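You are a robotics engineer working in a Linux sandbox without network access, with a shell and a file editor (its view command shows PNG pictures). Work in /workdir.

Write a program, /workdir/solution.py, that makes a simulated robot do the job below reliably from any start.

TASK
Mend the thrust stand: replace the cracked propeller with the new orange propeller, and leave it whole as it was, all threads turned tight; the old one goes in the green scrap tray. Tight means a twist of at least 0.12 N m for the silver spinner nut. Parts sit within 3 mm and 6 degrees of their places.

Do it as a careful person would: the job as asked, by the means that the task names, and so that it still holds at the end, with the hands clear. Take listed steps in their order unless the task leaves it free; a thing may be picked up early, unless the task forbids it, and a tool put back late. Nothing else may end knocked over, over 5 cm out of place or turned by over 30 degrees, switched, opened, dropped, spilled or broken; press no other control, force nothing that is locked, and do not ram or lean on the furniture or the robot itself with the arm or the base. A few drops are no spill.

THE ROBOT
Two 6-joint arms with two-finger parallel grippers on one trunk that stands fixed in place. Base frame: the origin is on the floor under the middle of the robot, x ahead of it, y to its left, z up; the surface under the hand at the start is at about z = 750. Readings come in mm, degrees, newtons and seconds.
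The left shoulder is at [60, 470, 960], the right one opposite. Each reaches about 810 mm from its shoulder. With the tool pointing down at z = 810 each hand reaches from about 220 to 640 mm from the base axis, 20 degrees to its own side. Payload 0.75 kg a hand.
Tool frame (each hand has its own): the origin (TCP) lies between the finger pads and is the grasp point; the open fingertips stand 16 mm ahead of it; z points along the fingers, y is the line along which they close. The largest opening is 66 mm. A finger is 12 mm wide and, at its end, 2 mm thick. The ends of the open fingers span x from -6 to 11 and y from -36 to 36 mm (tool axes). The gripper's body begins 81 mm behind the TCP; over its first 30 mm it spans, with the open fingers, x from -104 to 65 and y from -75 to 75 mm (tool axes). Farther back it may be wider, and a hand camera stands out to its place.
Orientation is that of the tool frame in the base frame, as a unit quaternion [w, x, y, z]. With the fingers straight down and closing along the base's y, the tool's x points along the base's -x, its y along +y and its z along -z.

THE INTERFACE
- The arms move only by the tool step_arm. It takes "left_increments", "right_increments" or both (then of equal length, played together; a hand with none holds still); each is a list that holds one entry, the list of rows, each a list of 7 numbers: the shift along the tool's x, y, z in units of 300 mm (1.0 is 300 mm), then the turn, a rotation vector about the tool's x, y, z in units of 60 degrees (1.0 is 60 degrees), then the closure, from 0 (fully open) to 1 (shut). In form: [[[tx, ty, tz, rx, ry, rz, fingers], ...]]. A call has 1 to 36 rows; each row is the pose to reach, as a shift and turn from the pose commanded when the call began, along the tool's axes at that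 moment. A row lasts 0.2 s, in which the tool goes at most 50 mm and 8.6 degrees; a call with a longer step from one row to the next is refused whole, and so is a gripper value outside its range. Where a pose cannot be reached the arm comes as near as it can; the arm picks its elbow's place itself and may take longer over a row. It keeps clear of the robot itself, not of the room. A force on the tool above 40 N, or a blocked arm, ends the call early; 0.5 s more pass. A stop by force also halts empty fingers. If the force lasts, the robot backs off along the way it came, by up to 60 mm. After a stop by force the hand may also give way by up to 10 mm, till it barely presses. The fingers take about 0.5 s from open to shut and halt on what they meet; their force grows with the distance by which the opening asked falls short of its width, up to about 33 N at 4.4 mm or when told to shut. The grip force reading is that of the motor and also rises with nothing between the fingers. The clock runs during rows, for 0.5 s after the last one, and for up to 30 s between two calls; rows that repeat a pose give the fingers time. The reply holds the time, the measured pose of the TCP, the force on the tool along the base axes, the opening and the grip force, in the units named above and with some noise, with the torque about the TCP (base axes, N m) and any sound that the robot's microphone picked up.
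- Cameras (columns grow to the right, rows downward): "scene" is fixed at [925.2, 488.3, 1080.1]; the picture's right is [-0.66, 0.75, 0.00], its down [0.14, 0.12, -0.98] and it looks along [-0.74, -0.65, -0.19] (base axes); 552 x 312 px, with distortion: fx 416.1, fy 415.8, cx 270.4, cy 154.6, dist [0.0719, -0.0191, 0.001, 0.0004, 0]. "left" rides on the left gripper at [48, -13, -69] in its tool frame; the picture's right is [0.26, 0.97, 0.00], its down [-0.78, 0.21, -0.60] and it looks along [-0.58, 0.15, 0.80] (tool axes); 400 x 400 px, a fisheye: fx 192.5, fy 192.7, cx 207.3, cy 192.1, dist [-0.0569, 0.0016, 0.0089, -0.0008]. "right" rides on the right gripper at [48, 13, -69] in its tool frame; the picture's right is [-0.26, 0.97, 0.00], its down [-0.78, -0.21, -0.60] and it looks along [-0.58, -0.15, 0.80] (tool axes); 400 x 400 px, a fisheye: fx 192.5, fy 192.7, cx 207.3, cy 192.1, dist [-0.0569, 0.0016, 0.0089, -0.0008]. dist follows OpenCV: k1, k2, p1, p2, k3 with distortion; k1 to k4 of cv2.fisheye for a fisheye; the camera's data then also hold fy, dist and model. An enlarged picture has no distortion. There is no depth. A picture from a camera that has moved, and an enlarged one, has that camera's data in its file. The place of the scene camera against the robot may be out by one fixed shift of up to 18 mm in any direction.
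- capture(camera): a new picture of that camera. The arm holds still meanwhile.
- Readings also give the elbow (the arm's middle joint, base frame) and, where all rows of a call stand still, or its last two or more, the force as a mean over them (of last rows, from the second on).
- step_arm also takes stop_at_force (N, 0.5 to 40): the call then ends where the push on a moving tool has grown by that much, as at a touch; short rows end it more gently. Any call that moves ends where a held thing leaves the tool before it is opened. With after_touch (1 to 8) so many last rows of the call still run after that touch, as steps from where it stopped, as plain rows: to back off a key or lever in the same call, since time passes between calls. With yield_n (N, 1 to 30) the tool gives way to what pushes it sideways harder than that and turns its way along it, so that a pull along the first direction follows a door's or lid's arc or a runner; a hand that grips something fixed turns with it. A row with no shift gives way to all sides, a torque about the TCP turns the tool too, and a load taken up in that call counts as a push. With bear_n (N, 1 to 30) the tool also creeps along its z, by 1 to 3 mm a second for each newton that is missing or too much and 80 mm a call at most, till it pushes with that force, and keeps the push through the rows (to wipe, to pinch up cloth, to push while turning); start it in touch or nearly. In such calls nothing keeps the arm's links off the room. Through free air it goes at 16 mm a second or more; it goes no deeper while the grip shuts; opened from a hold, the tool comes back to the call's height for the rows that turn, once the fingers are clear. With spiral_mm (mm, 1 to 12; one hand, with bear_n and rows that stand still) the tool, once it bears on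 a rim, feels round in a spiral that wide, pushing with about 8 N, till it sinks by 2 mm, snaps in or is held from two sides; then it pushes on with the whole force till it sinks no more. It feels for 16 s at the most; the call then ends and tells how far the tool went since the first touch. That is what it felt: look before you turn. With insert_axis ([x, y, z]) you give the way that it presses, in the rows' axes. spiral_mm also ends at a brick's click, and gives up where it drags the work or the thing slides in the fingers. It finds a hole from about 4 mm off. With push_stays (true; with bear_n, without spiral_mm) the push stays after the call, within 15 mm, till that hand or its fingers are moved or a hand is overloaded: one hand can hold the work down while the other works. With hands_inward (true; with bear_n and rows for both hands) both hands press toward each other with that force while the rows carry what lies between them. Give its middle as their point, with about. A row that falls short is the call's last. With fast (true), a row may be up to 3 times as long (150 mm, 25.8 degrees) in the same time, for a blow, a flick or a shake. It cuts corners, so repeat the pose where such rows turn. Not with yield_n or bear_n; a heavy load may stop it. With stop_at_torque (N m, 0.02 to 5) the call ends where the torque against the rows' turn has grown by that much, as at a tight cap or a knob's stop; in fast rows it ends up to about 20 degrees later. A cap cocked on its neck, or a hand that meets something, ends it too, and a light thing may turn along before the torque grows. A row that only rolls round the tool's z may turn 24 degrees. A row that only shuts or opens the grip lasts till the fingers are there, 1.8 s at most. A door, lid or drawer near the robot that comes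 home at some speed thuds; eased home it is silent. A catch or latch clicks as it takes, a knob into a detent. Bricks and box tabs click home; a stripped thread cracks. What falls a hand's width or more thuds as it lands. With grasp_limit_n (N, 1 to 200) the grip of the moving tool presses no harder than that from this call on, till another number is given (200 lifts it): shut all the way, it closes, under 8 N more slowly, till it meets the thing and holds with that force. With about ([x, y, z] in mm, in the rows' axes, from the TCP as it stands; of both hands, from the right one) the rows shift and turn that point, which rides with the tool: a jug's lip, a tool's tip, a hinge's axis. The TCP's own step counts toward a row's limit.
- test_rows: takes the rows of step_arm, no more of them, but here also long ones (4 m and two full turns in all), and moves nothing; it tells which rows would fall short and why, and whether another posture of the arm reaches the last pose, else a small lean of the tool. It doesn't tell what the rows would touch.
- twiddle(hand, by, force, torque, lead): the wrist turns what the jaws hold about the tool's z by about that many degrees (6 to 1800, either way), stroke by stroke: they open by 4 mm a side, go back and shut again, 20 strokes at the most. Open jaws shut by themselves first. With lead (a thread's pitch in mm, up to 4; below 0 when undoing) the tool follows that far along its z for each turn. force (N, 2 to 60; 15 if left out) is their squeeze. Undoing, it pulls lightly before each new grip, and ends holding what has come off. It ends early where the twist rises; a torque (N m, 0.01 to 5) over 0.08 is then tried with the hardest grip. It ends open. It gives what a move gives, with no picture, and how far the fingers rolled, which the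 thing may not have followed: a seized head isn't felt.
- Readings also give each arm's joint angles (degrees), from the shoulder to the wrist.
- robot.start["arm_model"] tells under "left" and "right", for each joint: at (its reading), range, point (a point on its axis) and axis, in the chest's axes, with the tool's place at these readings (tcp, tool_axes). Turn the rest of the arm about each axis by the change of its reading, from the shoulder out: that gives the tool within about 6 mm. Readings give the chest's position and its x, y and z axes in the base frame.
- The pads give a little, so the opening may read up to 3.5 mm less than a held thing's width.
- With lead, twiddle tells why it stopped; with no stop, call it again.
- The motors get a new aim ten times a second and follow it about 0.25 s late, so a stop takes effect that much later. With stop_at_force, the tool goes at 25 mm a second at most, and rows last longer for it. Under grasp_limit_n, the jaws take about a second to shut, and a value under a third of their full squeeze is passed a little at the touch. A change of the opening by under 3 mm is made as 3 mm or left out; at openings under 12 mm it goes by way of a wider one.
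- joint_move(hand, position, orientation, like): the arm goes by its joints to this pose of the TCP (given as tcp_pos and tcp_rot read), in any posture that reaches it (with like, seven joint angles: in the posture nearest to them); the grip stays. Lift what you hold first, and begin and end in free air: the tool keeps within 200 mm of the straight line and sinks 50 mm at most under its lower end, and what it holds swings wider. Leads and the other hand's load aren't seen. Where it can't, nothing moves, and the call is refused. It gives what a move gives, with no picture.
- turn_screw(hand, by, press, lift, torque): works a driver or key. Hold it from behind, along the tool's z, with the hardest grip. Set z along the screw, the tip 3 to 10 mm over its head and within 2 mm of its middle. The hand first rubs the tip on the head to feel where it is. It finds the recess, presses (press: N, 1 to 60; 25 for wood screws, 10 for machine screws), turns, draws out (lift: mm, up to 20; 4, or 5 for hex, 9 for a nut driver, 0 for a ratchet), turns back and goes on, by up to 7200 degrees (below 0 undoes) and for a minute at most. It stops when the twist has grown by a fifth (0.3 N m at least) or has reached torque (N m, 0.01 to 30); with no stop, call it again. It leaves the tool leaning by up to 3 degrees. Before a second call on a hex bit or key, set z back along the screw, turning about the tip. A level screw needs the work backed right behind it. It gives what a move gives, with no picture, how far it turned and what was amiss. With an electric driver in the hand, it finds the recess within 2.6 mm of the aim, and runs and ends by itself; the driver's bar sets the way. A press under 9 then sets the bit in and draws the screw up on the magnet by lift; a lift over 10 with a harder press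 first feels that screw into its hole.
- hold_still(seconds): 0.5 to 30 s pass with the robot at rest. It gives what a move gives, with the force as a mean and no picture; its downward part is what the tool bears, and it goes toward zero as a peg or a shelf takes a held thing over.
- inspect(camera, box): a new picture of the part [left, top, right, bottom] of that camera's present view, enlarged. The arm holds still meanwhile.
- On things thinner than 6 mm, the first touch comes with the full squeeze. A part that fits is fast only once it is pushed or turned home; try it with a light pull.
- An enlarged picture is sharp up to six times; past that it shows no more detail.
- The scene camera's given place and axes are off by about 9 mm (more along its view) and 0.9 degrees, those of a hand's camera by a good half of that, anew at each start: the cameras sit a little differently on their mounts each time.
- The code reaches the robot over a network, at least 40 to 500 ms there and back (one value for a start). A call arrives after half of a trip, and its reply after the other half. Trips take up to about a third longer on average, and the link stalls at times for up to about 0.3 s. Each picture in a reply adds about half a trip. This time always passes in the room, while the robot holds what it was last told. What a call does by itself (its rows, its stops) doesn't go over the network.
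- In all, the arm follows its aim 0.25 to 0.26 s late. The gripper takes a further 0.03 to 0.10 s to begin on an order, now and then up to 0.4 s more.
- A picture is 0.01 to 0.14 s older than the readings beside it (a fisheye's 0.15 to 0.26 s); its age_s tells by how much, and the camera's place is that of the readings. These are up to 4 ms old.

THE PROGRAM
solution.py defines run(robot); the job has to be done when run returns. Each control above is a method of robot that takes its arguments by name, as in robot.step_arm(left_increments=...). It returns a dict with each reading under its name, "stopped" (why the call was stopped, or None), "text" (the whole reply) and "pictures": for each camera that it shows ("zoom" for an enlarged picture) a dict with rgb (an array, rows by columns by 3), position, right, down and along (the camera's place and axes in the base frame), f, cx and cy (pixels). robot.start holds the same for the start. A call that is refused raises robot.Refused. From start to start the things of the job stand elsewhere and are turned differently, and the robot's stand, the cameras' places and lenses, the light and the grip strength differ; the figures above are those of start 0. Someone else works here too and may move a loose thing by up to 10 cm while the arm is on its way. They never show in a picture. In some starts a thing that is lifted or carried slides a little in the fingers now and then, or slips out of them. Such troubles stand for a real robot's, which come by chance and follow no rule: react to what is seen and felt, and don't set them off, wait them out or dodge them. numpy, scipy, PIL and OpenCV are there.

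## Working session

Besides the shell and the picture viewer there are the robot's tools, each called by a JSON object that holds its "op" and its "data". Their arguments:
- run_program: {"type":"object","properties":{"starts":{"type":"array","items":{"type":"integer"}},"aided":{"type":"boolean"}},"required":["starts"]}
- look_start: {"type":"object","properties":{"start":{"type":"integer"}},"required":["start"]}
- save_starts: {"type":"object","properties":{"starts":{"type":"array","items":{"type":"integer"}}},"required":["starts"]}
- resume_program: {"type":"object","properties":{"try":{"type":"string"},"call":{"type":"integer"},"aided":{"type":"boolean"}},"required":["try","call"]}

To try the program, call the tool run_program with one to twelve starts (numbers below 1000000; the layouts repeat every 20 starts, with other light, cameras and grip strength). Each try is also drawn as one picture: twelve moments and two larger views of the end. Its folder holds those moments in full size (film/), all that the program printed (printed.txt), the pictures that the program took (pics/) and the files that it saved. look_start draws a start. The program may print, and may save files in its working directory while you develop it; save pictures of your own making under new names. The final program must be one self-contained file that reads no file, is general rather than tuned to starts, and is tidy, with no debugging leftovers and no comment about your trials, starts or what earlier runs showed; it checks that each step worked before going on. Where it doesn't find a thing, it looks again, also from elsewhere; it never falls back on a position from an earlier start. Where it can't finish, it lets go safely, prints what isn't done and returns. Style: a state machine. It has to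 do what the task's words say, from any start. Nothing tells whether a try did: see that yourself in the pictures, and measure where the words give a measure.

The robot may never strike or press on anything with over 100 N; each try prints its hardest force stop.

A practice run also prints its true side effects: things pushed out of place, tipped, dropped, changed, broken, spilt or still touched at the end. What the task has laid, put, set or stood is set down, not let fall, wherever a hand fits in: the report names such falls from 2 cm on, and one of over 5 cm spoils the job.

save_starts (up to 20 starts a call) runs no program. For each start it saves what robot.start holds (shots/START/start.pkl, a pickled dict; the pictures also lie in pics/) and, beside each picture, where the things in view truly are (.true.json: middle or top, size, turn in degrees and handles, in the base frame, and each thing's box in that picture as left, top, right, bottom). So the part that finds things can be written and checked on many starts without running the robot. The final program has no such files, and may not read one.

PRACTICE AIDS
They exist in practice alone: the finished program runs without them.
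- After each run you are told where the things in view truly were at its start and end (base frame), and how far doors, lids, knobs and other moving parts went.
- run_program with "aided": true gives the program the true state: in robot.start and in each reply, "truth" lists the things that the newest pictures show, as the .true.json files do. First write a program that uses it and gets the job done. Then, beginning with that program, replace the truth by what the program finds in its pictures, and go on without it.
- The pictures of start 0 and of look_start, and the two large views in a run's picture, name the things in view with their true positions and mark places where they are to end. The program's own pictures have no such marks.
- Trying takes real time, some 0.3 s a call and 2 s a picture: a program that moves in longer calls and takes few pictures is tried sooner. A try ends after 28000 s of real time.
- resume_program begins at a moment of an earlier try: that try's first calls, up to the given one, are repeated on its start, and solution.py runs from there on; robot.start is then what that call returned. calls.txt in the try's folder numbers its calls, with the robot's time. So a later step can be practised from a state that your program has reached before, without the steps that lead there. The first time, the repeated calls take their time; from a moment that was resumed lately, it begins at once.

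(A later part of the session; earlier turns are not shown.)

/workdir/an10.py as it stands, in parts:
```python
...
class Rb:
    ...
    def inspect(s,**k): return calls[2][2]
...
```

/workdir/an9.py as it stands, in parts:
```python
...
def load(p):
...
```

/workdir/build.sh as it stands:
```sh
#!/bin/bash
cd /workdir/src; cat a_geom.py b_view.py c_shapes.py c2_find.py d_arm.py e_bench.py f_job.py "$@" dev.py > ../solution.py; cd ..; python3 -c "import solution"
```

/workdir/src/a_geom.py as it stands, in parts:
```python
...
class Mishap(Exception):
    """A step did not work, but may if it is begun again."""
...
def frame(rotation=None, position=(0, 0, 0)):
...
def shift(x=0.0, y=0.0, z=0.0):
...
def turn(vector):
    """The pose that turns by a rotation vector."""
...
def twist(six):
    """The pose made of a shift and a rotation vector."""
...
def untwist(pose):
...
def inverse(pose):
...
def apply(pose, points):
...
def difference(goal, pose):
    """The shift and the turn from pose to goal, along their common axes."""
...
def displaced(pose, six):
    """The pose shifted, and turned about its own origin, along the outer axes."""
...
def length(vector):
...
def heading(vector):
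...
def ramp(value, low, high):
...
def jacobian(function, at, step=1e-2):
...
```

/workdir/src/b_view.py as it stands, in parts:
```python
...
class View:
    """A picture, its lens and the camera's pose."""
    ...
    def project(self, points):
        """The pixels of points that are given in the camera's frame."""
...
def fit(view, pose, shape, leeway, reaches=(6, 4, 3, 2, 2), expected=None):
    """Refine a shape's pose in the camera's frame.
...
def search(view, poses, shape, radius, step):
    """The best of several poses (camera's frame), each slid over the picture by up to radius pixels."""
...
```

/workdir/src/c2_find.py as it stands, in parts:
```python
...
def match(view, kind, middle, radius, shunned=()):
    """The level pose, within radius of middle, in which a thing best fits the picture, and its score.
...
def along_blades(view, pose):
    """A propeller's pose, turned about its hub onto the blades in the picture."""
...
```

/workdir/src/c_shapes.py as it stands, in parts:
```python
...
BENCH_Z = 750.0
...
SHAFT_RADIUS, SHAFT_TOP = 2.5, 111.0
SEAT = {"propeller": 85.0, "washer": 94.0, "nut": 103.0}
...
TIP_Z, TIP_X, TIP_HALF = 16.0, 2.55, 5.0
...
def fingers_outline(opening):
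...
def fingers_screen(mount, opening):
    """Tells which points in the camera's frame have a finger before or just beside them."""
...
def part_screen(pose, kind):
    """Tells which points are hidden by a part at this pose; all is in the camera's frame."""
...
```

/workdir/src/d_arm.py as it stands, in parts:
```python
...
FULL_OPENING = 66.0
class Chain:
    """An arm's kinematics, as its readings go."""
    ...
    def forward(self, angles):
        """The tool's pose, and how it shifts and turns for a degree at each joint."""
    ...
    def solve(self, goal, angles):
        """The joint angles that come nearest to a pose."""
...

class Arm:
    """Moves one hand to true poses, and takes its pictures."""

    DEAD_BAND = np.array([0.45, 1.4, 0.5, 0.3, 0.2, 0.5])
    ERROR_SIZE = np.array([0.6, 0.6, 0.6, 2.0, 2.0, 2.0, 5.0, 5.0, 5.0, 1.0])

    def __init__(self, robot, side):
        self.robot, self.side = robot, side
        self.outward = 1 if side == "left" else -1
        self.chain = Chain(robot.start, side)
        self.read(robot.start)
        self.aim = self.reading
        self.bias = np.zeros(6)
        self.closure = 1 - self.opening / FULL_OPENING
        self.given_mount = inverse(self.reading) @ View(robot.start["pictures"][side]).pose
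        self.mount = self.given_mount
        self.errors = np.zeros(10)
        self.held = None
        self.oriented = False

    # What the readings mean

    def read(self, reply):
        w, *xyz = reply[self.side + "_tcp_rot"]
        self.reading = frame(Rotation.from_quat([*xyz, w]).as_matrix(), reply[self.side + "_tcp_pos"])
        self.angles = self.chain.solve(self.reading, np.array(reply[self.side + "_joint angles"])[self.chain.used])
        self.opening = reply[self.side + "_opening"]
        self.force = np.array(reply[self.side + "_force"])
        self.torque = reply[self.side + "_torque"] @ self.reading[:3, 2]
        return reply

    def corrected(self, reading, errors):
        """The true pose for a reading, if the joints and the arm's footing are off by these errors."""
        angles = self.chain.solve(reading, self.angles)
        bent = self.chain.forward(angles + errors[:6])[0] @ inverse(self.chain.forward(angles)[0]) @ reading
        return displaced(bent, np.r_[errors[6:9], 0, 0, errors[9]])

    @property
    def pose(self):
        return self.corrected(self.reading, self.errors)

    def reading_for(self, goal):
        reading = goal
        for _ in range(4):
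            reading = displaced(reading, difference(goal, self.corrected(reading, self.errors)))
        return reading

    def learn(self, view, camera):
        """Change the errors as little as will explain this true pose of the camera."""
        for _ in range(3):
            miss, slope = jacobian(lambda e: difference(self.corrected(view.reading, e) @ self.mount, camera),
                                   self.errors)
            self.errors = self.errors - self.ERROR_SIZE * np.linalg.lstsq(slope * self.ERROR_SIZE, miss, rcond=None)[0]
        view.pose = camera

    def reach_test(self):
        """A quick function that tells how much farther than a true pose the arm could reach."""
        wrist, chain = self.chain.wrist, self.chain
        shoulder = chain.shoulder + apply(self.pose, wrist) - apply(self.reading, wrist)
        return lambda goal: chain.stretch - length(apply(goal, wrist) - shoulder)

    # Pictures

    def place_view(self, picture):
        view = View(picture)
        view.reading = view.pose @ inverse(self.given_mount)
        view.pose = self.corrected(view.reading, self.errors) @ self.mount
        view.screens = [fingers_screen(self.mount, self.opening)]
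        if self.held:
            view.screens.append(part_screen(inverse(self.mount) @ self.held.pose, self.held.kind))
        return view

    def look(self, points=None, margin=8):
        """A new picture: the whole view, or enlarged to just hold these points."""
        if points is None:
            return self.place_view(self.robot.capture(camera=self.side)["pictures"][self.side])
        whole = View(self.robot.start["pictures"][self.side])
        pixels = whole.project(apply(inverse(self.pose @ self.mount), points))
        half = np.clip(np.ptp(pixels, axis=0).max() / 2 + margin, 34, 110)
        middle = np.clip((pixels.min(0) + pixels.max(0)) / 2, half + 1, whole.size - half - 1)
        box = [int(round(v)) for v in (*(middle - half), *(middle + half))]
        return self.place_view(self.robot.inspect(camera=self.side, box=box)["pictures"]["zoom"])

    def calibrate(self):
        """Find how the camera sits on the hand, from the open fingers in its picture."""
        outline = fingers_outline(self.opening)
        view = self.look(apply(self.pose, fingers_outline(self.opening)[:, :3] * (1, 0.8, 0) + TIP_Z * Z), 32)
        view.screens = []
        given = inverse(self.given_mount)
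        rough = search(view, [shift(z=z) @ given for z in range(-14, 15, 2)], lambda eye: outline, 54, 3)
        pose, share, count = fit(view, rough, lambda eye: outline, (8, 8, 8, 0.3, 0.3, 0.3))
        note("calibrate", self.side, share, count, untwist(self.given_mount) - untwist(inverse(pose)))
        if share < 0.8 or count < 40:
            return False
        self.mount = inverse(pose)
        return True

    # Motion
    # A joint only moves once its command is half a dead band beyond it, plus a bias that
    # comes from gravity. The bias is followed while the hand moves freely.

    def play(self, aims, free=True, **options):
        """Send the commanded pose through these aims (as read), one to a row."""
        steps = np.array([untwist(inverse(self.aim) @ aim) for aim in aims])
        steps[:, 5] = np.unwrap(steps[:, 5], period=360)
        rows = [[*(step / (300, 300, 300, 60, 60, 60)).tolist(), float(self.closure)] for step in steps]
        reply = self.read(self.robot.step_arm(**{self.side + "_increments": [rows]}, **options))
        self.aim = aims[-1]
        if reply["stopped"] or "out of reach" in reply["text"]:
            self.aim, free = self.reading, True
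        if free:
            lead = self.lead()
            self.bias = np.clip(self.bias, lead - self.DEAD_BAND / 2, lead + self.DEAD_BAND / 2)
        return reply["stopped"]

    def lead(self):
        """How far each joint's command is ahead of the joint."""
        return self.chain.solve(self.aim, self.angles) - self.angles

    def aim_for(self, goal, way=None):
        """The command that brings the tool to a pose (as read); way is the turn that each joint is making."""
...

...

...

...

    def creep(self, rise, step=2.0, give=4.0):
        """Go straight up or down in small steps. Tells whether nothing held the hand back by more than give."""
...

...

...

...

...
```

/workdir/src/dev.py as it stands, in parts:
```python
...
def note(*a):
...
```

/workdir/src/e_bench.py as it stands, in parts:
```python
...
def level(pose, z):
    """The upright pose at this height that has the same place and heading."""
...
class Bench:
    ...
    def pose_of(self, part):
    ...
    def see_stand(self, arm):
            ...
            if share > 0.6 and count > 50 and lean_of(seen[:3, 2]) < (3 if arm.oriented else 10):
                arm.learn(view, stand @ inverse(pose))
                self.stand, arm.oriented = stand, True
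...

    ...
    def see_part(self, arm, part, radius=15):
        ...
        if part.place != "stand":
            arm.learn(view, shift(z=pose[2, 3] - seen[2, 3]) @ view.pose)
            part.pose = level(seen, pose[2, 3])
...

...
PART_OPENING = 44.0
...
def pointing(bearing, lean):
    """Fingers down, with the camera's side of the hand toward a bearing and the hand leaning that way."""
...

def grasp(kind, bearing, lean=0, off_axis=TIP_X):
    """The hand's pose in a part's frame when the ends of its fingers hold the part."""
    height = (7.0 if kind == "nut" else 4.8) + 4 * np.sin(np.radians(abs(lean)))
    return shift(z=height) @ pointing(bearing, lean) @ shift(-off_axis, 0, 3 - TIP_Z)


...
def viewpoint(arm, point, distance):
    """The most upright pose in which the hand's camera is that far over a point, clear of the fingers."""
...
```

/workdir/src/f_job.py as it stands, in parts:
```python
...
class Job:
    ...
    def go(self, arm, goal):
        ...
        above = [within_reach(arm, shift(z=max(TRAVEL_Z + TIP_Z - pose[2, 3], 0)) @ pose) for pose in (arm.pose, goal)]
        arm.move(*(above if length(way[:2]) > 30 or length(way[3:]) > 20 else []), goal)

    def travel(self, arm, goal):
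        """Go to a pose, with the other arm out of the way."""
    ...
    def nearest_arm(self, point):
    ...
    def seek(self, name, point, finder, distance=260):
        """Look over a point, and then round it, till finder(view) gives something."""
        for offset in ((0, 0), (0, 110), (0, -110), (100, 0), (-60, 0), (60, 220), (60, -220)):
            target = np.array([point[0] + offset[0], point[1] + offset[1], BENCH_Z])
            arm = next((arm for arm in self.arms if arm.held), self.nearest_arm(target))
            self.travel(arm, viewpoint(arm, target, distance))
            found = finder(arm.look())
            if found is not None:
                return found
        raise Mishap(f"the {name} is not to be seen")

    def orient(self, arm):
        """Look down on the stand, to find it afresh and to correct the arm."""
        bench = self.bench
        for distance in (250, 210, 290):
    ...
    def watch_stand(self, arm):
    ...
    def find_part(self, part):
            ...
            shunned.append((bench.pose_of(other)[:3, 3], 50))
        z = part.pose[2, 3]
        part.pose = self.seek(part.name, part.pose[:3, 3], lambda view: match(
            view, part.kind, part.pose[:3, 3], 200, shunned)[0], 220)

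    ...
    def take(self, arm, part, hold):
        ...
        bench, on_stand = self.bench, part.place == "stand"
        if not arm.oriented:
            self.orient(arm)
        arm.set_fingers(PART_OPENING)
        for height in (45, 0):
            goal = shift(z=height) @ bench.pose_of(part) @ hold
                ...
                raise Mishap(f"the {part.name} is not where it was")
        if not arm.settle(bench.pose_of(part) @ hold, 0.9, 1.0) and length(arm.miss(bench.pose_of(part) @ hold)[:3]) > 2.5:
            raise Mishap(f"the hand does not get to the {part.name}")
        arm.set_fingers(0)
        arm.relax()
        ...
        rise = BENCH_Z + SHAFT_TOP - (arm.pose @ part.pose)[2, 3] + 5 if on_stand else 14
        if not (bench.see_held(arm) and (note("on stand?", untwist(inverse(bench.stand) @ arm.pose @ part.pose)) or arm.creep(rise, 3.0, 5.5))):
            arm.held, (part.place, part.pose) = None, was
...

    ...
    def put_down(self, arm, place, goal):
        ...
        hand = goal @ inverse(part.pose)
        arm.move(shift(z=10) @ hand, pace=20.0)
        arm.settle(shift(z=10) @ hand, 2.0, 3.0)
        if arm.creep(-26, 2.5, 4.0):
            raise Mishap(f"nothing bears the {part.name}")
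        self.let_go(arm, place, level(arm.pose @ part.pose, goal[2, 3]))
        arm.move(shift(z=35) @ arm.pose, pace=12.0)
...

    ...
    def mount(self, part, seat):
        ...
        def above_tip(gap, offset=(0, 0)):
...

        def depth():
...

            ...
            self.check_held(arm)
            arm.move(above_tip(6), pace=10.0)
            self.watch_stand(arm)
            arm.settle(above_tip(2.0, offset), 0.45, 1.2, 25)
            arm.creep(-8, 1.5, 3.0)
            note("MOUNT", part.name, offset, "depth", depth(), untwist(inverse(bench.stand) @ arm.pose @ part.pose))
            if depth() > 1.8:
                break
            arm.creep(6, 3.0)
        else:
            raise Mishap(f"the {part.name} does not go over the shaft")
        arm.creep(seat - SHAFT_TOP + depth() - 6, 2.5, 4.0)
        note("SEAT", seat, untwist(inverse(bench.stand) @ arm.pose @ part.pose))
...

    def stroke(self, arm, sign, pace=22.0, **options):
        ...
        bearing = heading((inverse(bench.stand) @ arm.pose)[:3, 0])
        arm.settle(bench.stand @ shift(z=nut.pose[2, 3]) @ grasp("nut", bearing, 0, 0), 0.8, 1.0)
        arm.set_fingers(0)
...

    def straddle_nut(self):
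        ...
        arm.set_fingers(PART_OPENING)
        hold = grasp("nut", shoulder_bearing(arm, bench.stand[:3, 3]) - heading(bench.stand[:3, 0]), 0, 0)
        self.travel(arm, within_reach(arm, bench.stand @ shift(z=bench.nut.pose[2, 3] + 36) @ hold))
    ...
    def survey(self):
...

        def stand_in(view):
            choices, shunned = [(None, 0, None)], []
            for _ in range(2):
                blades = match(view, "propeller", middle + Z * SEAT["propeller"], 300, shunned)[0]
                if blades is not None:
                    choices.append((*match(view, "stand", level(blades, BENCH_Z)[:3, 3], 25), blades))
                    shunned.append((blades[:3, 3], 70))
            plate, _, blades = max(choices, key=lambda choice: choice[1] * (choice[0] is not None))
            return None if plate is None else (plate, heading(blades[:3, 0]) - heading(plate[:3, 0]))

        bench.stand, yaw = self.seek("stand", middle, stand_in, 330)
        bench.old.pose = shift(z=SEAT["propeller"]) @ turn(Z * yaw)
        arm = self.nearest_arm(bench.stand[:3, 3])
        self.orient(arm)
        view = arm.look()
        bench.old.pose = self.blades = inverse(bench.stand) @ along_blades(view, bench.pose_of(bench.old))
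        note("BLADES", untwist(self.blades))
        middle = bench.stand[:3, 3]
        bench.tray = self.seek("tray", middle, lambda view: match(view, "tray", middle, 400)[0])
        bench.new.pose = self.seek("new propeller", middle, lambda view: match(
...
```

```bash
cd /workdir; cat > an18.py <<'EOF'
from tools import *
import sys
for run in sys.argv[1:]:
  start,calls=pickle.load(open(f'runs/{run}/log.pkl','rb'))
  class R: pass
  r=R(); r.start=start
  arms={s:Arm(r,s) for s in ('left','right')}
  for s,a in arms.items(): print(s,'given',untwist(a.given_mount), a.given_mount[:3,:3].T.round(3).tolist())
  k0=0
  for i,(n,k,rep) in enumerate(calls):
    if isinstance(rep,tuple): continue
    if n=='step_arm':
        for a in arms.values(): a.read(rep)
    elif n in('inspect','capture') and k['camera']!='scene':
        a=arms[k['camera']]; p=list(rep['pictures'].values())[0]
        v=View(p); rd=v.pose@inverse(a.given_mount)
        k0+=1
        if k0%2==0 or n=='capture': print(i+1,n[:3],k['camera'],'roll %.0f'%heading(a.reading[:3,0]),'base',difference(rd,a.reading),'mount',untwist(inverse(a.reading)@v.pose)[:3])
print({k:v for k,v in p.items() if k!='rgb'})
EOF
python3 an18.py 011_start7
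```

```text
left given [ 47.22 -13.04 -69.29 -31.01 -23.94  72.25] [[0.259, 0.966, 0.002], [-0.776, 0.209, -0.595], [-0.575, 0.153, 0.804]]
right given [ 48.2   11.84 -69.05 -25.54 -33.37 100.66] [[-0.254, 0.967, 0.002], [-0.777, -0.203, -0.596], [-0.576, -0.153, 0.803]]
2 ins right roll -180 base [ 0.02  0.03  0.01  0.02 -0.02 -0.  ] mount [ 48.2   11.84 -69.05]
5 cap right roll -126 base [-0.82 -0.31  0.38  0.03  0.2   0.01] mount [ 48.74  12.12 -69.66]
8 cap left roll 120 base [ 0.98  0.3  -0.01 -0.14 -0.07 -0.11] mount [ 47.19 -11.95 -69.15]
10 ins left roll 120 base [ 0.98  0.19 -0.01 -0.14 -0.08 -0.12] mount [ 47.1  -12.   -69.15]
11 cap left roll 120 base [ 0.98  0.19 -0.11 -0.14 -0.08 -0.12] mount [ 47.1  -12.   -69.05]
13 cap left roll 122 base [ 0.69  0.45 -0.01 -0.08 -0.03 -0.11] mount [ 47.36 -12.11 -69.15]
15 cap left roll 122 base [ 0.93  0.36  0.4  -0.12 -0.13 -0.1 ] mount [ 47.27 -12.02 -69.47]
18 ins left roll 121 base [ 0.81  0.7  -0.1  -0.11  0.02 -0.13] mount [ 47.54 -11.8  -69.07]
30 ins left roll -76 base [ 0.17 -0.76  0.02  0.02  0.3  -0.02] mount [ 48.1  -13.34 -69.19]
38 ins left roll -76 base [ 0.   -0.57 -0.21 -0.08  0.21 -0.08] mount [ 47.77 -13.09 -69.07]
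46 ins left roll -76 base [ 0.14 -0.78  0.5  -0.07  0.29  0.01] mount [ 48.   -13.38 -69.74]
52 ins left roll -77 base [-0.02 -0.84 -0.17 -0.07  0.2   0.01] mount [ 48.02 -13.08 -69.11]
60 ins left roll -76 base [-0.03 -0.79 -0.13 -0.06  0.17  0.03] mount [ 47.96 -13.05 -69.16]
69 ins left roll -76 base [ 0.18 -0.78 -0.18 -0.03  0.28 -0.03] mount [ 48.07 -13.31 -69.03]
79 ins left roll -76 base [ 0.22 -0.67  0.3  -0.02  0.25 -0.02] mount [ 47.96 -13.38 -69.53]
86 ins left roll -76 base [ 0.01 -0.89 -0.11 -0.03  0.29 -0.04] mount [ 48.14 -13.13 -69.12]
92 ins left roll 116 base [ 0.84  0.66  0.35 -0.1   0.01 -0.08] mount [ 47.55 -11.85 -69.52]
107 ins left roll 162 base [ 0.1   0.31  0.22  0.04  0.01 -0.14] mount [ 47.23 -12.62 -69.49]
118 ins left roll 161 base [ 0.11  0.43 -0.24 -0.01 -0.01 -0.  ] mount [ 47.28 -12.6  -69.01]
123 ins left roll 116 base [ 0.79  0.51  0.06 -0.07 -0.13 -0.02] mount [ 47.47 -12.2  -69.17]
148 ins left roll 117 base [ 0.65  0.54 -0.04 -0.1  -0.02 -0.1 ] mount [ 47.56 -12.11 -69.11]
160 ins left roll 116 base [ 0.96  0.32  0.27 -0.18 -0.07  0.  ] mount [ 47.32 -12.   -69.36]
163 cap right roll -119 base [-1.03 -0.38  0.2   0.03  0.17  0.03] mount [ 48.94  12.34 -69.41]
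164 ins right roll -119 base [-1.03 -0.38  0.21  0.03  0.17  0.03] mount [ 48.94  12.34 -69.41]
168 ins right roll -93 base [-1.35 -0.55 -0.56 -0.07  0.25 -0.02] mount [ 48.68  12.88 -68.59]
174 ins right roll -93 base [-1.52 -0.5   0.1  -0.    0.18 -0.01] mount [ 48.76  13.12 -69.19]
175 cap right roll -93 base [-1.53 -0.49  0.1   0.    0.18 -0.  ] mount [ 48.76  13.12 -69.19]
{'position': array([313. , -19.4, 919.3]), 'right': array([-0.95,  0.3 , -0.02]), 'down': array([0.24, 0.79, 0.56]), 'along': array([ 0.18,  0.53, -0.83]), 'f': 192.5, 'cx': 207.3, 'cy': 192.1, 'fy': 192.7, 'dist': array([-0.06,  0.  ,  0.01, -0.  ]), 'model': 'fisheye', 'age_s': 0.197}
```

```bash
cd /workdir; cp -r src src_v1; python3 - <<'EOF'
import re
s=open('src/d_arm.py').read()
head=s[:s.index('class Arm:')]
body='''class Arm:
    """Moves one hand to true poses, and takes its pictures."""

    HALF_BAND = np.array([0.28, 0.8, 0.3, 0.2, 0.2, 0.3])
    ERROR_SIZE = np.array([0.6, 0.6, 0.6, 2.0, 2.0, 2.0, 5.0, 5.0, 5.0, 1.0])
    SHOULDER, WRIST = 1, [3, 4]

    def __init__(self, robot, side):
        self.robot, self.side = robot, side
        self.outward = 1 if side == "left" else -1
        self.chain = Chain(robot.start, side)
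        self.read(robot.start)
        pitch_axis = self.chain.forward(self.angles)[1][3:, self.SHOULDER]
        droop = np.clip(np.degrees(np.cross(self.reading[:3, 2], -Z) @ pitch_axis), -2, 2)
        self.slack = np.c_[droop * np.array([0, 0.5, 0.5, 0, 0, 0]), self.HALF_BAND]
        self.doubt = [np.diag([0.2, 0.25 * half]) ** 2 for half in self.HALF_BAND]
        self.aim = self.command(np.zeros(6))
        self.closure = 1 - self.opening / FULL_OPENING
        self.mount = inverse(self.reading) @ View(robot.start["pictures"][side]).pose
        self.errors = np.zeros(10)
        self.held = None
        self.oriented = False

    # What the readings mean

    def read(self, reply):
        w, *xyz = reply[self.side + "_tcp_rot"]
        self.reading = frame(Rotation.from_quat([*xyz, w]).as_matrix(), reply[self.side + "_tcp_pos"])
        self.angles = self.chain.solve(self.reading, np.array(reply[self.side + "_joint angles"])[self.chain.used])
        self.opening = reply[self.side + "_opening"]
        self.force = np.array(reply[self.side + "_force"])
        self.torque = reply[self.side + "_torque"] @ self.reading[:3, 2]
        return reply

    def corrected(self, reading, errors):
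        """The true pose for a reading, if the joints and the arm's footing are off by these errors."""
        angles = self.chain.solve(reading, self.angles)
        bent = self.chain.forward(angles + errors[:6])[0] @ inverse(self.chain.forward(angles)[0]) @ reading
        return displaced(bent, np.r_[errors[6:9], 0, 0, errors[9]])

    @property
    def pose(self):
        return self.corrected(self.reading, self.errors)

    def turns_to(self, goal):
        """How far each joint has to turn to bring the tool to a true pose."""
        reading = goal
        for _ in range(4):
            reading = displaced(reading, difference(goal, self.corrected(reading, self.errors)))
        return self.chain.solve(reading, self.angles) - self.angles

    def learn_errors(self, camera):
        """Change the errors as little as will explain this true pose of the camera."""
        for _ in range(3):
            miss, slope = jacobian(lambda e: difference(self.corrected(self.reading, e) @ self.mount, camera),
                                   self.errors)
            self.errors = self.errors - self.ERROR_SIZE * np.linalg.lstsq(slope * self.ERROR_SIZE, miss, rcond=None)[0]

    def reach_test(self):
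        """A quick function that tells how much farther than a true pose the arm could reach."""
        wrist, chain = self.chain.wrist, self.chain
        shoulder = chain.shoulder + apply(self.pose, wrist) - apply(self.reading, wrist)
        return lambda goal: chain.stretch - length(apply(goal, wrist) - shoulder)

    # Pictures

    def place_view(self, picture):
        view = View(picture)
        view.pose = self.pose @ self.mount
        view.screens = [fingers_screen(self.mount, self.opening)]
        if self.held:
            view.screens.append(part_screen(inverse(self.mount) @ self.held.pose, self.held.kind))
        return view

    def look(self, points=None, margin=8):
        """A new picture: the whole view, or enlarged to just hold these points."""
        if points is None:
            return self.place_view(self.robot.capture(camera=self.side)["pictures"][self.side])
        whole = View(self.robot.start["pictures"][self.side])
        pixels = whole.project(apply(inverse(self.pose @ self.mount), points))
        half = np.clip(np.ptp(pixels, axis=0).max() / 2 + margin, 34, 110)
        middle = np.clip((pixels.min(0) + pixels.max(0)) / 2, half + 1, whole.size - half - 1)
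        box = [int(round(v)) for v in (*(middle - half), *(middle + half))]
        return self.place_view(self.robot.inspect(camera=self.side, box=box)["pictures"]["zoom"])

    def calibrate(self):
        """Find how the camera sits on the hand, from the open fingers in its picture."""
        outline = fingers_outline(self.opening)
        view = self.look(apply(self.pose, outline[:, :3] * (1, 0.8, 0) + TIP_Z * Z), 32)
        view.screens = []
        given = inverse(self.mount)
        rough = search(view, [shift(z=z) @ given for z in range(-14, 15, 2)], lambda eye: outline, 54, 3)
        pose, share, count = fit(view, rough, lambda eye: outline, (8, 8, 8, 0.3, 0.3, 0.3))
        note("calibrate", self.side, share, count, untwist(self.mount) - untwist(inverse(pose)))
        if share < 0.8 or count < 40:
            return False
        self.mount = inverse(pose)
        return True

    # Motion
    # A joint only moves once its command leads it by its sag plus half its dead band.
    # These two, the joint's slack, are learnt whenever the hand moves freely.

    def command(self, turns, share=1.0):
        """The pose to command for a share of these turns of the joints. Joints that needn't turn rest mid-band."""
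        sag, half_band = self.slack.T
        lead = sag + half_band * np.sign(turns) * ramp(np.abs(turns), 0.02, 0.06)
        return self.chain.forward(self.angles + share * turns + lead)[0]

    def learn_slack(self, turned):
        leads = self.chain.solve(self.aim, self.angles) - self.angles
        for slack, doubt, lead, turned_by in zip(self.slack, self.doubt, leads, turned):
            doubt[0, 0] += 0.02 ** 2 + (0.015 * length(turned[1:3])) ** 2
            if abs(turned_by) > 0.25 or abs(lead - slack[0]) > slack[1] + 0.05:
                row = np.array([1, np.sign(turned_by if abs(turned_by) > 0.25 else lead - slack[0])])
                gain = doubt @ row / (row @ doubt @ row + 0.15 ** 2)
                slack += gain * (lead - row @ slack)
                doubt -= np.outer(gain, row @ doubt)

    def play(self, aims, **options):
        """Send the commanded pose through these aims, one to a row. Tells why it stopped, if it did."""
        steps = np.array([untwist(inverse(self.aim) @ aim) for aim in aims])
        steps[:, 5] = np.unwrap(steps[:, 5], period=360)
        rows = [[*(step / (300, 300, 300, 60, 60, 60)).tolist(), float(self.closure)] for step in steps]
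        reply = self.read(self.robot.step_arm(**{self.side + "_increments": [rows]}, **options))
        self.aim = self.command(np.zeros(6)) if reply["stopped"] or "out of reach" in reply["text"] else aims[-1]
        return reply["stopped"]

    def steer(self, turns, pace=30.0, free=True):
        """Take up the slack, and go straight to where these turns of the joints lead, by pace mm a row."""
        before, begin, end = self.angles, self.command(turns, 0), self.command(turns)
        way = difference(end, begin)
        count = int(max(length(way[:3]) / pace, length(way[3:]) / 7.5)) + 1
        aims = [displaced(begin, way * k / count) for k in range(count + 1)] + [end]
        for first in range(0, len(aims), 36):
            stopped = self.play(aims[first:first + 36])
            if stopped:
                raise Mishap(f"the {self.side} arm was stopped: {stopped}")
        if free:
            self.learn_slack(self.angles - before)

    def move(self, goal, pace=30.0):
        self.steer(self.turns_to(goal), pace)

    def relax(self):
        """Stop pushing on what the hand touches."""
        self.steer(np.zeros(6), free=False)

    def miss(self, goal):
        """The way from the fingertips to where they would be at this pose."""
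        return difference(goal @ shift(z=TIP_Z), self.pose @ shift(z=TIP_Z))

    def tip_slope(self):
        """How the fingertips shift for a degree at each joint."""
        pose, slope = self.chain.forward(self.angles)
        return slope[:3] + np.cross(slope[3:].T, TIP_Z * pose[:3, 2]).T

    def settle(self, goal, sideways=0.7, upright=1.0, hover=0.0):
        """Bring the fingertips to their place, or to where the shoulder alone will lower them onto it.

        Each joint that moves adds to the scatter, so the last corrections are left to shoulder and wrist.
        """
        for _ in range(25):
            miss, slope, turns = self.miss(goal), self.tip_slope(), np.zeros(6)
            joints = [self.SHOULDER, *self.WRIST]
            turns[joints] = np.linalg.solve(slope[:, joints], miss[:3])
            aside, high = length(slope[:, self.WRIST] @ turns[self.WRIST]), -miss[2] - hover
            note("  settle", miss, aside, high)
            if aside > 3.5 or abs(high) > 6 or length(miss[3:]) > 1.6:
                self.move(shift(z=hover) @ goal, 10.0)
            elif aside > sideways or abs(high) > upright:
                turns[self.SHOULDER] = -high / slope[2, self.SHOULDER] * (abs(high) > upright)
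                turns[self.WRIST] *= aside > sideways
                self.steer(turns)
            else:
                return
        raise Mishap(f"the {self.side} hand does not come to rest in its place")

    def slide(self, rise, step=2.5, force=8.0, swing=False):
        """Go up or down in small steps: straight, or by a swing of the shoulder. Tells whether nothing was met."""
        start, sign, asked, gone = self.pose, np.sign(rise), 0.0, 0.0
        while gone < abs(rise) - step / 2:
            asked += step
            if swing:
                turns = np.eye(6)[self.SHOULDER] * sign * (asked - gone) / self.tip_slope()[2, self.SHOULDER]
            else:
                turns = self.turns_to(shift(z=sign * asked) @ start)
            self.steer(turns, free=False)
            gone = -sign * self.miss(start)[2]
            note("  slide", asked, gone, self.miss(start)[:2], self.force)
            if asked - gone > (3.5 if -sign * self.force[2] > force else 14):
                self.relax()
                return False
        return True

    def roll_room(self, sign):
        """How far the wrist can still roll that way about the tool's z."""
        sense = np.sign(self.chain.axes[-1] @ self.chain.tool[:3, 2])
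        return self.chain.limits[-1, 1] - 10 - sign * sense * self.angles[-1]

    def roll(self, by, advance=0.0, pace=22.0, **options):
        """Roll about the tool's z and advance along it, by pace degrees a row. Tells why it stopped, if it did."""
        count = int(abs(by) / pace) + 1
        shares = [*(np.arange(1, count + 1) / count), 1]
        return self.play([self.aim @ twist(np.array([0, 0, advance, 0, 0, by]) * s) for s in shares], **options)

    def set_fingers(self, opening, **options):
        self.closure = float(np.clip(1 - opening / FULL_OPENING, 0, 1))
        self.play([self.command(np.zeros(6))] * 3, **options)
'''
open('src/d_arm.py','w').write(head+body)
s=open('src/e_bench.py').read()
s=s.replace("arm.learn(view, stand @ inverse(pose))","arm.learn_errors(stand @ inverse(pose))")
s=s.replace("arm.learn(view, shift(z=pose[2, 3] - seen[2, 3]) @ view.pose)","arm.learn_errors(shift(z=pose[2, 3] - seen[2, 3]) @ view.pose)")
s=s.replace('''def grasp(kind, bearing, lean=0, off_axis=TIP_X):
    """The hand's pose in a part's frame when the ends of its fingers hold the part."""
    height = (7.0 if kind == "nut" else 4.8) + 4 * np.sin(np.radians(abs(lean)))
    return shift(z=height) @ pointing(bearing, lean) @ shift(-off_axis, 0, 3 - TIP_Z)''','''def grasp(kind, bearing, lean=0):
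    """The hand's pose in a part's frame when the ends of its fingers hold the part; the nut lies on the roll axis."""
    height, off_axis = (7.0, 0.0) if kind == "nut" else (4.8, TIP_X)
    return shift(z=height + 4 * np.sin(np.radians(abs(lean)))) @ pointing(bearing, lean) @ shift(-off_axis, 0, 3 - TIP_Z)''')
open('src/e_bench.py','w').write(s)

s=open('src/f_job.py').read()
def sub(a,b):
    global s
    assert a in s, a
    s=s.replace(a,b)
sub('''        arm.move(*(above if length(way[:2]) > 30 or length(way[3:]) > 20 else []), goal)
''','''        for pose in (above if length(way[:2]) > 30 or length(way[3:]) > 20 else []):
            if min(length(difference(pose, end)) for end in (arm.pose, goal)) > 5:
                arm.move(pose)
        arm.move(goal)
''')
sub('''        for offset in ((0, 0), (0, 110), (0, -110), (100, 0), (-60, 0), (60, 220), (60, -220)):
            target = np.array([point[0] + offset[0], point[1] + offset[1], BENCH_Z])
            arm = next((arm for arm in self.arms if arm.held), self.nearest_arm(target))
            self.travel(arm, viewpoint(arm, target, distance))
            found = finder(arm.look())
            if found is not None:
                return found
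''','''        for offset in ((0, 0), (0, 110), (0, -110), (100, 0), (-60, 0), (60, 220), (60, -220)):
            target = np.array([point[0] + offset[0], point[1] + offset[1], BENCH_Z])
            for _ in range(2):
                arm = next((arm for arm in self.arms if arm.held), self.nearest_arm(target))
                self.travel(arm, viewpoint(arm, target, distance))
                found = finder(arm.look())
                if found is None:
                    break
                if length(found[:2, 3] - target[:2]) < 60:
                    return found
                target[:2] = found[:2, 3]
''')
sub('''"""Look over a point, and then round it, till finder(view) gives something."""''','''"""Look over a point, and then round it, till finder(view) gives a pose; look again from right above that."""''')
sub("        z = part.pose[2, 3]\n","")
sub('''        if not arm.oriented:
            self.orient(arm)
        arm.set_fingers(PART_OPENING)
        for height''','''        arm.set_fingers(PART_OPENING)
        for height''')
sub('''        if not arm.settle(bench.pose_of(part) @ hold, 0.9, 1.0) and length(arm.miss(bench.pose_of(part) @ hold)[:3]) > 2.5:
            raise Mishap(f"the hand does not get to the {part.name}")
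''','''        arm.settle(bench.pose_of(part) @ hold)
''')
sub("arm.creep(rise, 3.0, 5.5)","arm.slide(rise, 3.0, 12.0)")
sub('''        arm.move(shift(z=10) @ hand, pace=20.0)
        arm.settle(shift(z=10) @ hand, 2.0, 3.0)
        if arm.creep(-26, 2.5, 4.0):
            raise Mishap(f"nothing bears the {part.name}")
''','''        for height in (25, 9):
            arm.move(shift(z=height) @ hand, pace=20.0)
        if arm.slide(-22) or arm.miss(hand)[2] < -6:
            raise Mishap(f"the {part.name} does not come down on the {place}")
''')
sub('''            arm.move(above_tip(6), pace=10.0)
            self.watch_stand(arm)
            arm.settle(above_tip(2.0, offset), 0.45, 1.2, 25)
            arm.creep(-8, 1.5, 3.0)
''','''            arm.move(above_tip(5), pace=10.0)
            self.watch_stand(arm)
            arm.settle(above_tip(0, offset), 0.35, 1.5, hover=4.0)
            arm.slide(-depth() * -1 - 6, 2.0, swing=True)
'''.replace("-depth() * -1 - 6","depth() - 6"))
sub("arm.creep(6, 3.0)","arm.slide(6, 3.0)")
sub("arm.creep(seat - SHAFT_TOP + depth() - 6, 2.5, 4.0)","arm.slide(seat - SHAFT_TOP + depth() - 6)")
sub('''grasp("nut", bearing, 0, 0), 0.8, 1.0)''','''grasp("nut", bearing))''')
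sub('''- heading(bench.stand[:3, 0]), 0, 0)''','''- heading(bench.stand[:3, 0]))''')
sub('''        if not arm.oriented:
            self.orient(arm)
        arm.set_fingers(PART_OPENING)
        hold''','''        arm.set_fingers(PART_OPENING)
        hold''')
a=s.index("        def stand_in(view):"); b=s.index("        middle = bench.stand[:3, 3]\n        bench.tray")
s=s[:a]+'''        def stand_in(view):
            choices, shunned = [(None, 0)], []
            for _ in range(2):
                blades = match(view, "propeller", middle + Z * SEAT["propeller"], 300, shunned)[0]
                if blades is not None:
                    choices.append(match(view, "stand", level(blades, BENCH_Z)[:3, 3], 25))
                    shunned.append((blades[:3, 3], 70))
            return max(choices, key=lambda choice: choice[1] * (choice[0] is not None))[0]

        bench.stand = self.seek("stand", middle, stand_in, 330)
        arm = self.nearest_arm(bench.stand[:3, 3])
        blades = self.seek("cracked propeller", bench.stand[:3, 3], lambda view: match(
            view, "propeller", apply(bench.stand, Z * SEAT["propeller"]), 30)[0])
        bench.old.pose = shift(z=SEAT["propeller"]) @ turn(Z * (heading(blades[:3, 0]) - heading(bench.stand[:3, 0])))
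        self.orient(arm)
        bench.old.pose = self.blades = inverse(bench.stand) @ along_blades(arm.look(), bench.pose_of(bench.old))
        note("BLADES", untwist(self.blades))
        self.orient(self.arms[arm is self.arms[0]])
'''+s[b:]
open('src/f_job.py','w').write(s)
EOF
./build.sh
```

```text
(no output)
```

{"op": "run_program", "data": {"starts": [7], "aided": true}}

```text
start 7: the program ran to its end; ended at 71 s after 43 calls; force stops 0; side effects: ts nut is still touched; picture: runs/012_start7/film.png
truly, at the start (base frame, mm): new orange propeller middle [327.0, 176.0, 772.0], turned 24.0 degrees; blue thrust washer middle [325.0, 30.0, 848.0], turned -90.0 degrees; silver spinner nut middle [325.0, 30.0, 867.0], turned -90.0 degrees; cracked propeller middle [325.0, 30.0, 839.0], turned -90.0 degrees; green scrap tray top [346.0, -190.0, 754.0], turned -89.0 degrees; propeller peg middle [327.0, 176.0, 763.0], turned -66.0 degrees; thrust stand middle [325.0, 30.0, 806.0], turned -90.0 degrees; green scrap tray middle [346.0, -190.0, 761.0], turned -89.0 degrees; red propeller nut middle [586.0, -179.0, 947.0], turned -90.0 degrees; motor bell middle [586.0, -179.0, 925.0], turned to 0.0 degrees (shut 0.0, open 360.0); roll stick middle [295.0, 402.0, 816.0], turned to -0.0 degrees (shut -25.0, open 25.0); long-nose pliers middle [595.0, -205.0, 759.0], turned -85.0 degrees; pliers handle middle [612.0, -189.0, 759.0], turned to -0.0 degrees (shut 0.0, open 35.0); transmitter power button middle [295.0, 450.0, 792.0], slid to -0.0 (shut 0.0, open 2.0); radio transmitter middle [317.0, 450.0, 771.0], turned -90.0 degrees; blue spudger middle [652.0, -143.0, 757.0], turned -106.0 degrees
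truly, at the end (base frame, mm): new orange propeller middle [327.0, 176.0, 772.0], turned 24.0 degrees; blue thrust washer middle [325.0, 30.0, 848.0], turned -90.0 degrees; silver spinner nut middle [325.0, 30.0, 868.0], turned -140.0 degrees; cracked propeller middle [325.0, 30.0, 839.0], turned -90.0 degrees; green scrap tray top [346.0, -190.0, 754.0], turned -89.0 degrees; thrust stand middle [325.0, 30.0, 806.0], turned -90.0 degrees; propeller peg middle [327.0, 176.0, 763.0], turned -66.0 degrees; green scrap tray middle [346.0, -190.0, 761.0], turned -89.0 degrees; red propeller nut middle [586.0, -520.0, 947.0], turned -90.0 degrees; motor bell middle [586.0, -520.0, 925.0], turned to 0.0 degrees (shut 0.0, open 360.0); motor bell middle [586.0, -179.0, 925.0], turned to 0.0 degrees (shut 0.0, open 360.0); red propeller nut middle [586.0, -179.0, 947.0], turned -90.0 degrees; spare radio receiver middle [570.0, -494.0, 763.0], turned -63.0 degrees; long-nose pliers middle [595.0, -205.0, 759.0], turned -85.0 degrees; voltage checker middle [660.0, 151.0, 756.0], turned -10.0 degrees; roll stick middle [295.0, 402.0, 816.0], turned to -0.0 degrees (shut -25.0, open 25.0)
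truly, parts that move: motor bell turns from 0 (shut) to 360 (open) degrees: 0 at the start, 0 to 0 on the way, 0 at the end; roll stick turns from -25 (shut) to 25 (open) degrees: -0 at the start, -0 to -0 on the way, -0 at the end; pliers handle turns from 0 (shut) to 35 (open) degrees: -0 at the start, -0 to -0 on the way, -0 at the end; transmitter power button slides from 0 (shut) to 2 (open) mm: -0 at the start, -0 to -0 on the way, -0 at the end; throttle stick turns from -25 (shut) to 25 (open) degrees: -25 at the start, -25 to -25 on the way, -25 at the end; arming switch turns from -25 (shut) to 25 (open) degrees: -25 at the start, -25 to -25 on the way, -25 at the end; tare button slides from 0 (shut) to 2 (open) mm: -0 at the start, -0 to -0 on the way, -0 at the end; motor bell turns from 0 (shut) to 360 (open) degrees: 0 at the start, 0 to 0 on the way, 0 at the end
^^^^^^^
  File "solution.py", line 1296, in stroke
    note("STROKE", sign, by, stopped, "torque", arm.torque, "lead", arm.lead()[5], arm.opening)
                                                                    ^^^^^^^^
AttributeError: 'Arm' object has no attribute 'lead'. Did you mean: 'read'?
```

```bash
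cd /workdir; sed -i 's/, "lead", arm.lead()\[5\], arm.opening)/, arm.opening)/' src/f_job.py; ./build.sh; python3 -m pyflakes solution.py 2>/dev/null | head; grep -v "    #" runs/012_start7/notes.txt | cut -c1-150 | head -50
```

```text
    T#0 new:(327, 176, 772, 24, 0) washer:(325, 30, 848, -90, 0) nut:(325, 30, 867, -90, 0) old:(325, 30, 839, -90, 0) peg:(327, 176, 763, -66, 0) sta
===== survey
calibrate left 1.00 72 [-3.47  0.83  1.53 -0.01 -0.02 -0.4 ]
calibrate right 1.00 72 [-3.38 -0.36  3.24 -0.02 -0.27 -0.38]
match propeller [331.  30. 835.   0.   0.  87.] 0.53
match stand [328.  18. 750.   0.   0.  -3.] 0.49
match propeller [361. 108. 835.   0.   0.  18.] 0.42
match stand [355.  84. 750.   0.   0. -33.] 0.11
match propeller [337. 159. 835.   0.   0.  24.] 0.69
match stand None 0.10
match propeller [334.  33. 835.   0.   0.  87.] 0.60
match stand [337.  42. 750.   0.   0.  -3.] 0.55
match propeller [331.  30. 835.   0.   0.  87.] 0.59
match stand [334.  42. 750.   0.   0.  -6.] 0.52
see_stand left True 0.93 156 tilt [ 2.98 -1.81] z 748.27 moved [-1.53 -7.71  3.03]
see_stand left False 0.81 136 tilt [ 0.14 -0.74] z 748.96 moved [-0.29 -0.53  0.18]
BLADES [ 0.    0.   85.    0.    0.   89.62]
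match stand [326.18  18.76 750.     0.     0.    -3.  ] 0.47
see_stand right True 0.95 181 tilt [-2.43  0.53] z 746.38 moved [2.57 3.73 0.26]
see_stand right False 0.94 181 tilt [-0.09 -0.08] z 750.57 moved [0.18 0.69 0.05]
match tray [ 409.93 -198.81  750.      0.      0.    -78.  ] 0.47
match tray [ 352.93 -195.81  750.      0.      0.     -3.  ] 0.84
match propeller [346.93 179.19 768.     0.     0.    21.  ] 0.75
match propeller [337.93 182.19 768.     0.     0.    21.  ] 0.85
===== unscrew
see_stand left False 0.86 159 tilt [-0.6  -0.03] z 749.89 moved [ 3.18 10.22 -0.07]
see_stand left False 0.77 152 tilt [-0.1  -0.02] z 750.27 moved [-1.84  1.39  0.09]
  settle [-2.55  2.59  0.93  0.18 -0.03  0.  ] 5.48 -0.93
  settle [-2.08  0.2   1.55  0.22  0.09 -0.08] 4.73 -1.55
  settle [-0.65  0.4  -0.05  0.21  0.08 -0.07] 0.71 0.05
  settle [-0.31 -0.13 -0.15  0.06  0.01 -0.17] 0.40 0.15
    T#43 nut:(325, 30, 868, -140, 0)
Traceback (most recent call last):
  File "solution.py", line 1450, in run
    try: _main(r)
         ~~~~~^^^
  File "solution.py", line 1418, in run
    state = getattr(job, state)()
  File "solution.py", line 1353, in unscrew
    turned += self.stroke(arm, -1)[0]
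              ~~~~~~~~~~~^^^^^^^^^
  File "solution.py", line 1296, in stroke
    note("STROKE", sign, by, stopped, "torque", arm.torque, "lead", arm.lead()[5], arm.opening)
                                                                    ^^^^^^^^
AttributeError: 'Arm' object has no attribute 'lead'. Did you mean: 'read'?
```

{"op": "run_program", "data": {"starts": [7], "aided": true}}

```text
start 7: the program ran to its end; ended at 109 s after 71 calls; force stops 0; side effects: none; picture: runs/013_start7/film.png
truly, at the start (base frame, mm): new orange propeller middle [327.0, 176.0, 772.0], turned 24.0 degrees; blue thrust washer middle [325.0, 30.0, 848.0], turned -90.0 degrees; silver spinner nut middle [325.0, 30.0, 867.0], turned -90.0 degrees; cracked propeller middle [325.0, 30.0, 839.0], turned -90.0 degrees; green scrap tray top [346.0, -190.0, 754.0], turned -89.0 degrees; propeller peg middle [327.0, 176.0, 763.0], turned -66.0 degrees; thrust stand middle [325.0, 30.0, 806.0], turned -90.0 degrees; green scrap tray middle [346.0, -190.0, 761.0], turned -89.0 degrees; red propeller nut middle [586.0, -179.0, 947.0], turned -90.0 degrees; motor bell middle [586.0, -179.0, 925.0], turned to 0.0 degrees (shut 0.0, open 360.0); roll stick middle [295.0, 402.0, 816.0], turned to -0.0 degrees (shut -25.0, open 25.0); long-nose pliers middle [595.0, -205.0, 759.0], turned -85.0 degrees; pliers handle middle [612.0, -189.0, 759.0], turned to -0.0 degrees (shut 0.0, open 35.0); transmitter power button middle [295.0, 450.0, 792.0], slid to -0.0 (shut 0.0, open 2.0); radio transmitter middle [317.0, 450.0, 771.0], turned -90.0 degrees; blue spudger middle [652.0, -143.0, 757.0], turned -106.0 degrees
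truly, at the end (base frame, mm): new orange propeller middle [327.0, 176.0, 772.0], turned 24.0 degrees; blue thrust washer middle [325.0, 30.0, 848.0], turned -90.0 degrees; silver spinner nut middle [325.0, 30.0, 867.0], turned -90.0 degrees; cracked propeller middle [325.0, 30.0, 839.0], turned -90.0 degrees; green scrap tray top [346.0, -190.0, 754.0], turned -89.0 degrees; thrust stand middle [325.0, 30.0, 806.0], turned -90.0 degrees; propeller peg middle [327.0, 176.0, 763.0], turned -66.0 degrees; green scrap tray middle [346.0, -190.0, 761.0], turned -89.0 degrees; red propeller nut middle [586.0, -520.0, 947.0], turned -90.0 degrees; motor bell middle [586.0, -520.0, 925.0], turned to 0.0 degrees (shut 0.0, open 360.0); motor bell middle [586.0, -179.0, 925.0], turned to 0.0 degrees (shut 0.0, open 360.0); red propeller nut middle [586.0, -179.0, 947.0], turned -90.0 degrees; spare radio receiver middle [570.0, -494.0, 763.0], turned -63.0 degrees; long-nose pliers middle [595.0, -205.0, 759.0], turned -85.0 degrees; voltage checker middle [660.0, 151.0, 756.0], turned -10.0 degrees; roll stick middle [295.0, 402.0, 816.0], turned to -0.0 degrees (shut -25.0, open 25.0)
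truly, parts that move: motor bell turns from 0 (shut) to 360 (open) degrees: 0 at the start, 0 to 0 on the way, 0 at the end; roll stick turns from -25 (shut) to 25 (open) degrees: -0 at the start, -0 to -0 on the way, -0 at the end; pliers handle turns from 0 (shut) to 35 (open) degrees: -0 at the start, -0 to -0 on the way, -0 at the end; transmitter power button slides from 0 (shut) to 2 (open) mm: -0 at the start, -0 to -0 on the way, -0 at the end; throttle stick turns from -25 (shut) to 25 (open) degrees: -25 at the start, -25 to -25 on the way, -25 at the end; arming switch turns from -25 (shut) to 25 (open) degrees: -25 at the start, -25 to -25 on the way, -25 at the end; tare button slides from 0 (shut) to 2 (open) mm: -0 at the start, -0 to -0 on the way, -0 at the end; motor bell turns from 0 (shut) to 360 (open) degrees: 0 at the start, 0 to 0 on the way, 0 at the end
se[2, 3]) @ grasp("nut", bearing))
    ~~~~~~~~~~^^^^^^^^^^^^^^^^^^^^^^^^^^^^^^^^^^^^^^^^^^^^^^^^^^^^^^^^^^^^^^^
  File "solution.py", line 826, in settle
    raise Mishap(f"the {self.side} hand does not come to rest in its place")
<run_path>.Mishap: the left hand does not come to rest in its place
```

```bash
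cd /workdir; grep -v "    #" runs/013_start7/notes.txt | cut -c1-150 | sed -n '24,70p'; python3 an17.py 013_start7 left 36 70 | grep -v pic | cut -c1-170
```

```text
match tray [ 346.79 -198.76  750.      0.      0.     -3.  ] 0.91
match tray [ 349.79 -198.76  750.      0.      0.     -3.  ] 0.94
match propeller [343.79 176.24 768.     0.     0.    21.  ] 0.77
match propeller [337.79 182.24 768.     0.     0.    21.  ] 0.83
===== unscrew
see_stand left False 0.84 156 tilt [-0.5  0. ] z 749.48 moved [ 2.86  9.85 -0.19]
see_stand left False 0.76 148 tilt [-0.21 -0.14] z 750.47 moved [-1.45  1.68  0.15]
  settle [-2.81  4.2  -0.7   0.31  0.14  0.  ] 3.76 0.70
  settle [-0.73 -0.07  3.81 -0.04 -0.07  0.09] 7.86 -3.81
  settle [-0.17 -1.33  2.04 -0.29 -0.1   0.11] 3.15 -2.04
  settle [ 0.05 -0.99 -0.58 -0.18 -0.15  0.13] 1.99 0.58
  settle [-0.48 -0.15 -0.99 -0.03 -0.09  0.13] 1.82 0.99
  settle [-0.48 -0.15 -1.19 -0.03 -0.09  0.13] 2.20 1.19
  settle [-0.7  -0.3   1.03 -0.14 -0.04  0.12] 2.32 -1.03
  settle [-0.26 -0.49  0.52 -0.18 -0.15  0.13] 0.91 -0.52
  settle [ 0.01 -1.22 -0.09 -0.37 -0.32  0.14] 1.28 0.09
  settle [ 0.01 -0.82 -0.29 -0.37 -0.32  0.04] 1.28 0.29
  settle [-0.12 -0.59 -0.19 -0.22 -0.26  0.03] 0.87 0.19
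  settle [-0.22 -0.49 -0.39 -0.22 -0.26  0.03] 1.11 0.39
  settle [-0.42 -0.39 -0.59 -0.22 -0.26  0.04] 1.34 0.59
  settle [-0.35 -0.19 -0.88 -0.18 -0.15  0.03] 1.70 0.88
  settle [-1.56  1.08 -0.98  0.16  0.09  0.13] 0.82 0.98
  settle [-1.69  1.18 -1.17  0.2   0.19  0.13] 0.93 1.17
  settle [-2.43  1.81 -1.08  0.35  0.26  0.13] 1.47 1.08
  settle [-1.38  1.61  0.5   0.26  0.04 -0.03] 3.11 -0.50
  settle [-0.7   0.98  0.29  0.07 -0.13  0.02] 1.77 -0.29
  settle [-0.7   0.98  0.29  0.07 -0.13  0.02] 1.77 -0.29
  settle [-0.7   1.08  0.19  0.07 -0.13  0.02] 1.65 -0.19
  settle [-0.7   1.08  0.09  0.07 -0.13  0.02] 1.46 -0.09
  settle [-0.8   1.08 -0.01  0.07 -0.13  0.02] 1.33 0.01
  settle [-0.8   1.08 -0.01  0.07 -0.13  0.02] 1.33 0.01
  settle [-0.8   1.08 -0.11  0.07 -0.13  0.03] 1.14 0.11
Traceback (most recent call last):
  File "solution.py", line 1450, in run
    try: _main(r)
         ~~~~~^^^
  File "solution.py", line 1418, in run
    state = getattr(job, state)()
  File "solution.py", line 1353, in unscrew
    turned += self.stroke(arm, -1)[0]
              ~~~~~~~~~~~^^^^^^^^^
  File "solution.py", line 1291, in stroke
    arm.settle(bench.stand @ shift(z=nut.pose[2, 3]) @ grasp("nut", bearing))
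    ~~~~~~~~~~^^^^^^^^^^^^^^^^^^^^^^^^^^^^^^^^^^^^^^^^^^^^^^^^^^^^^^^^^^^^^^^
  File "solution.py", line 826, in settle
    raise Mishap(f"the {self.side} hand does not come to rest in its place")
<run_path>.Mishap: the left hand does not come to rest in its place
c0 off [ 0.    0.    0.   -0.01  0.01  0.23]
36 64.2 15 dcmd [ 35.86  62.83 -80.66  -0.61  20.28] dq [ 35.7  62.7 -79.9  -0.5  20.4] lead [ 0.01 -0.56 -0.85 -0.03  0.13] ik-q [ 0.04 -0.03 -0.01] tau [ 0.9 -0.9]Traceback (most recent call last):
  File "/workdir/an17.py", line 25, in <module>
    v=View(list(rep['pictures'].values())[0]); print(i+1,'   pic',difference(v.pose@inverse(a.given_mount),a.reading), list(rep.keys()) if i+1<lo+3 else '')
                                                                                            ^^^^^^^^^^^^^
AttributeError: 'Arm' object has no attribute 'given_mount'
```

```bash
cd /workdir; sed -i 's/return slope\[:3\] + np.cross(slope\[3:\].T, TIP_Z \* pose\[:3, 2\]).T/return slope[:3] + np.radians(np.cross(slope[3:].T, TIP_Z * pose[:3, 2])).T/' src/d_arm.py; sed -i '/elif n in/,$d' an17.py; ./build.sh
```

```text
(no output)
```

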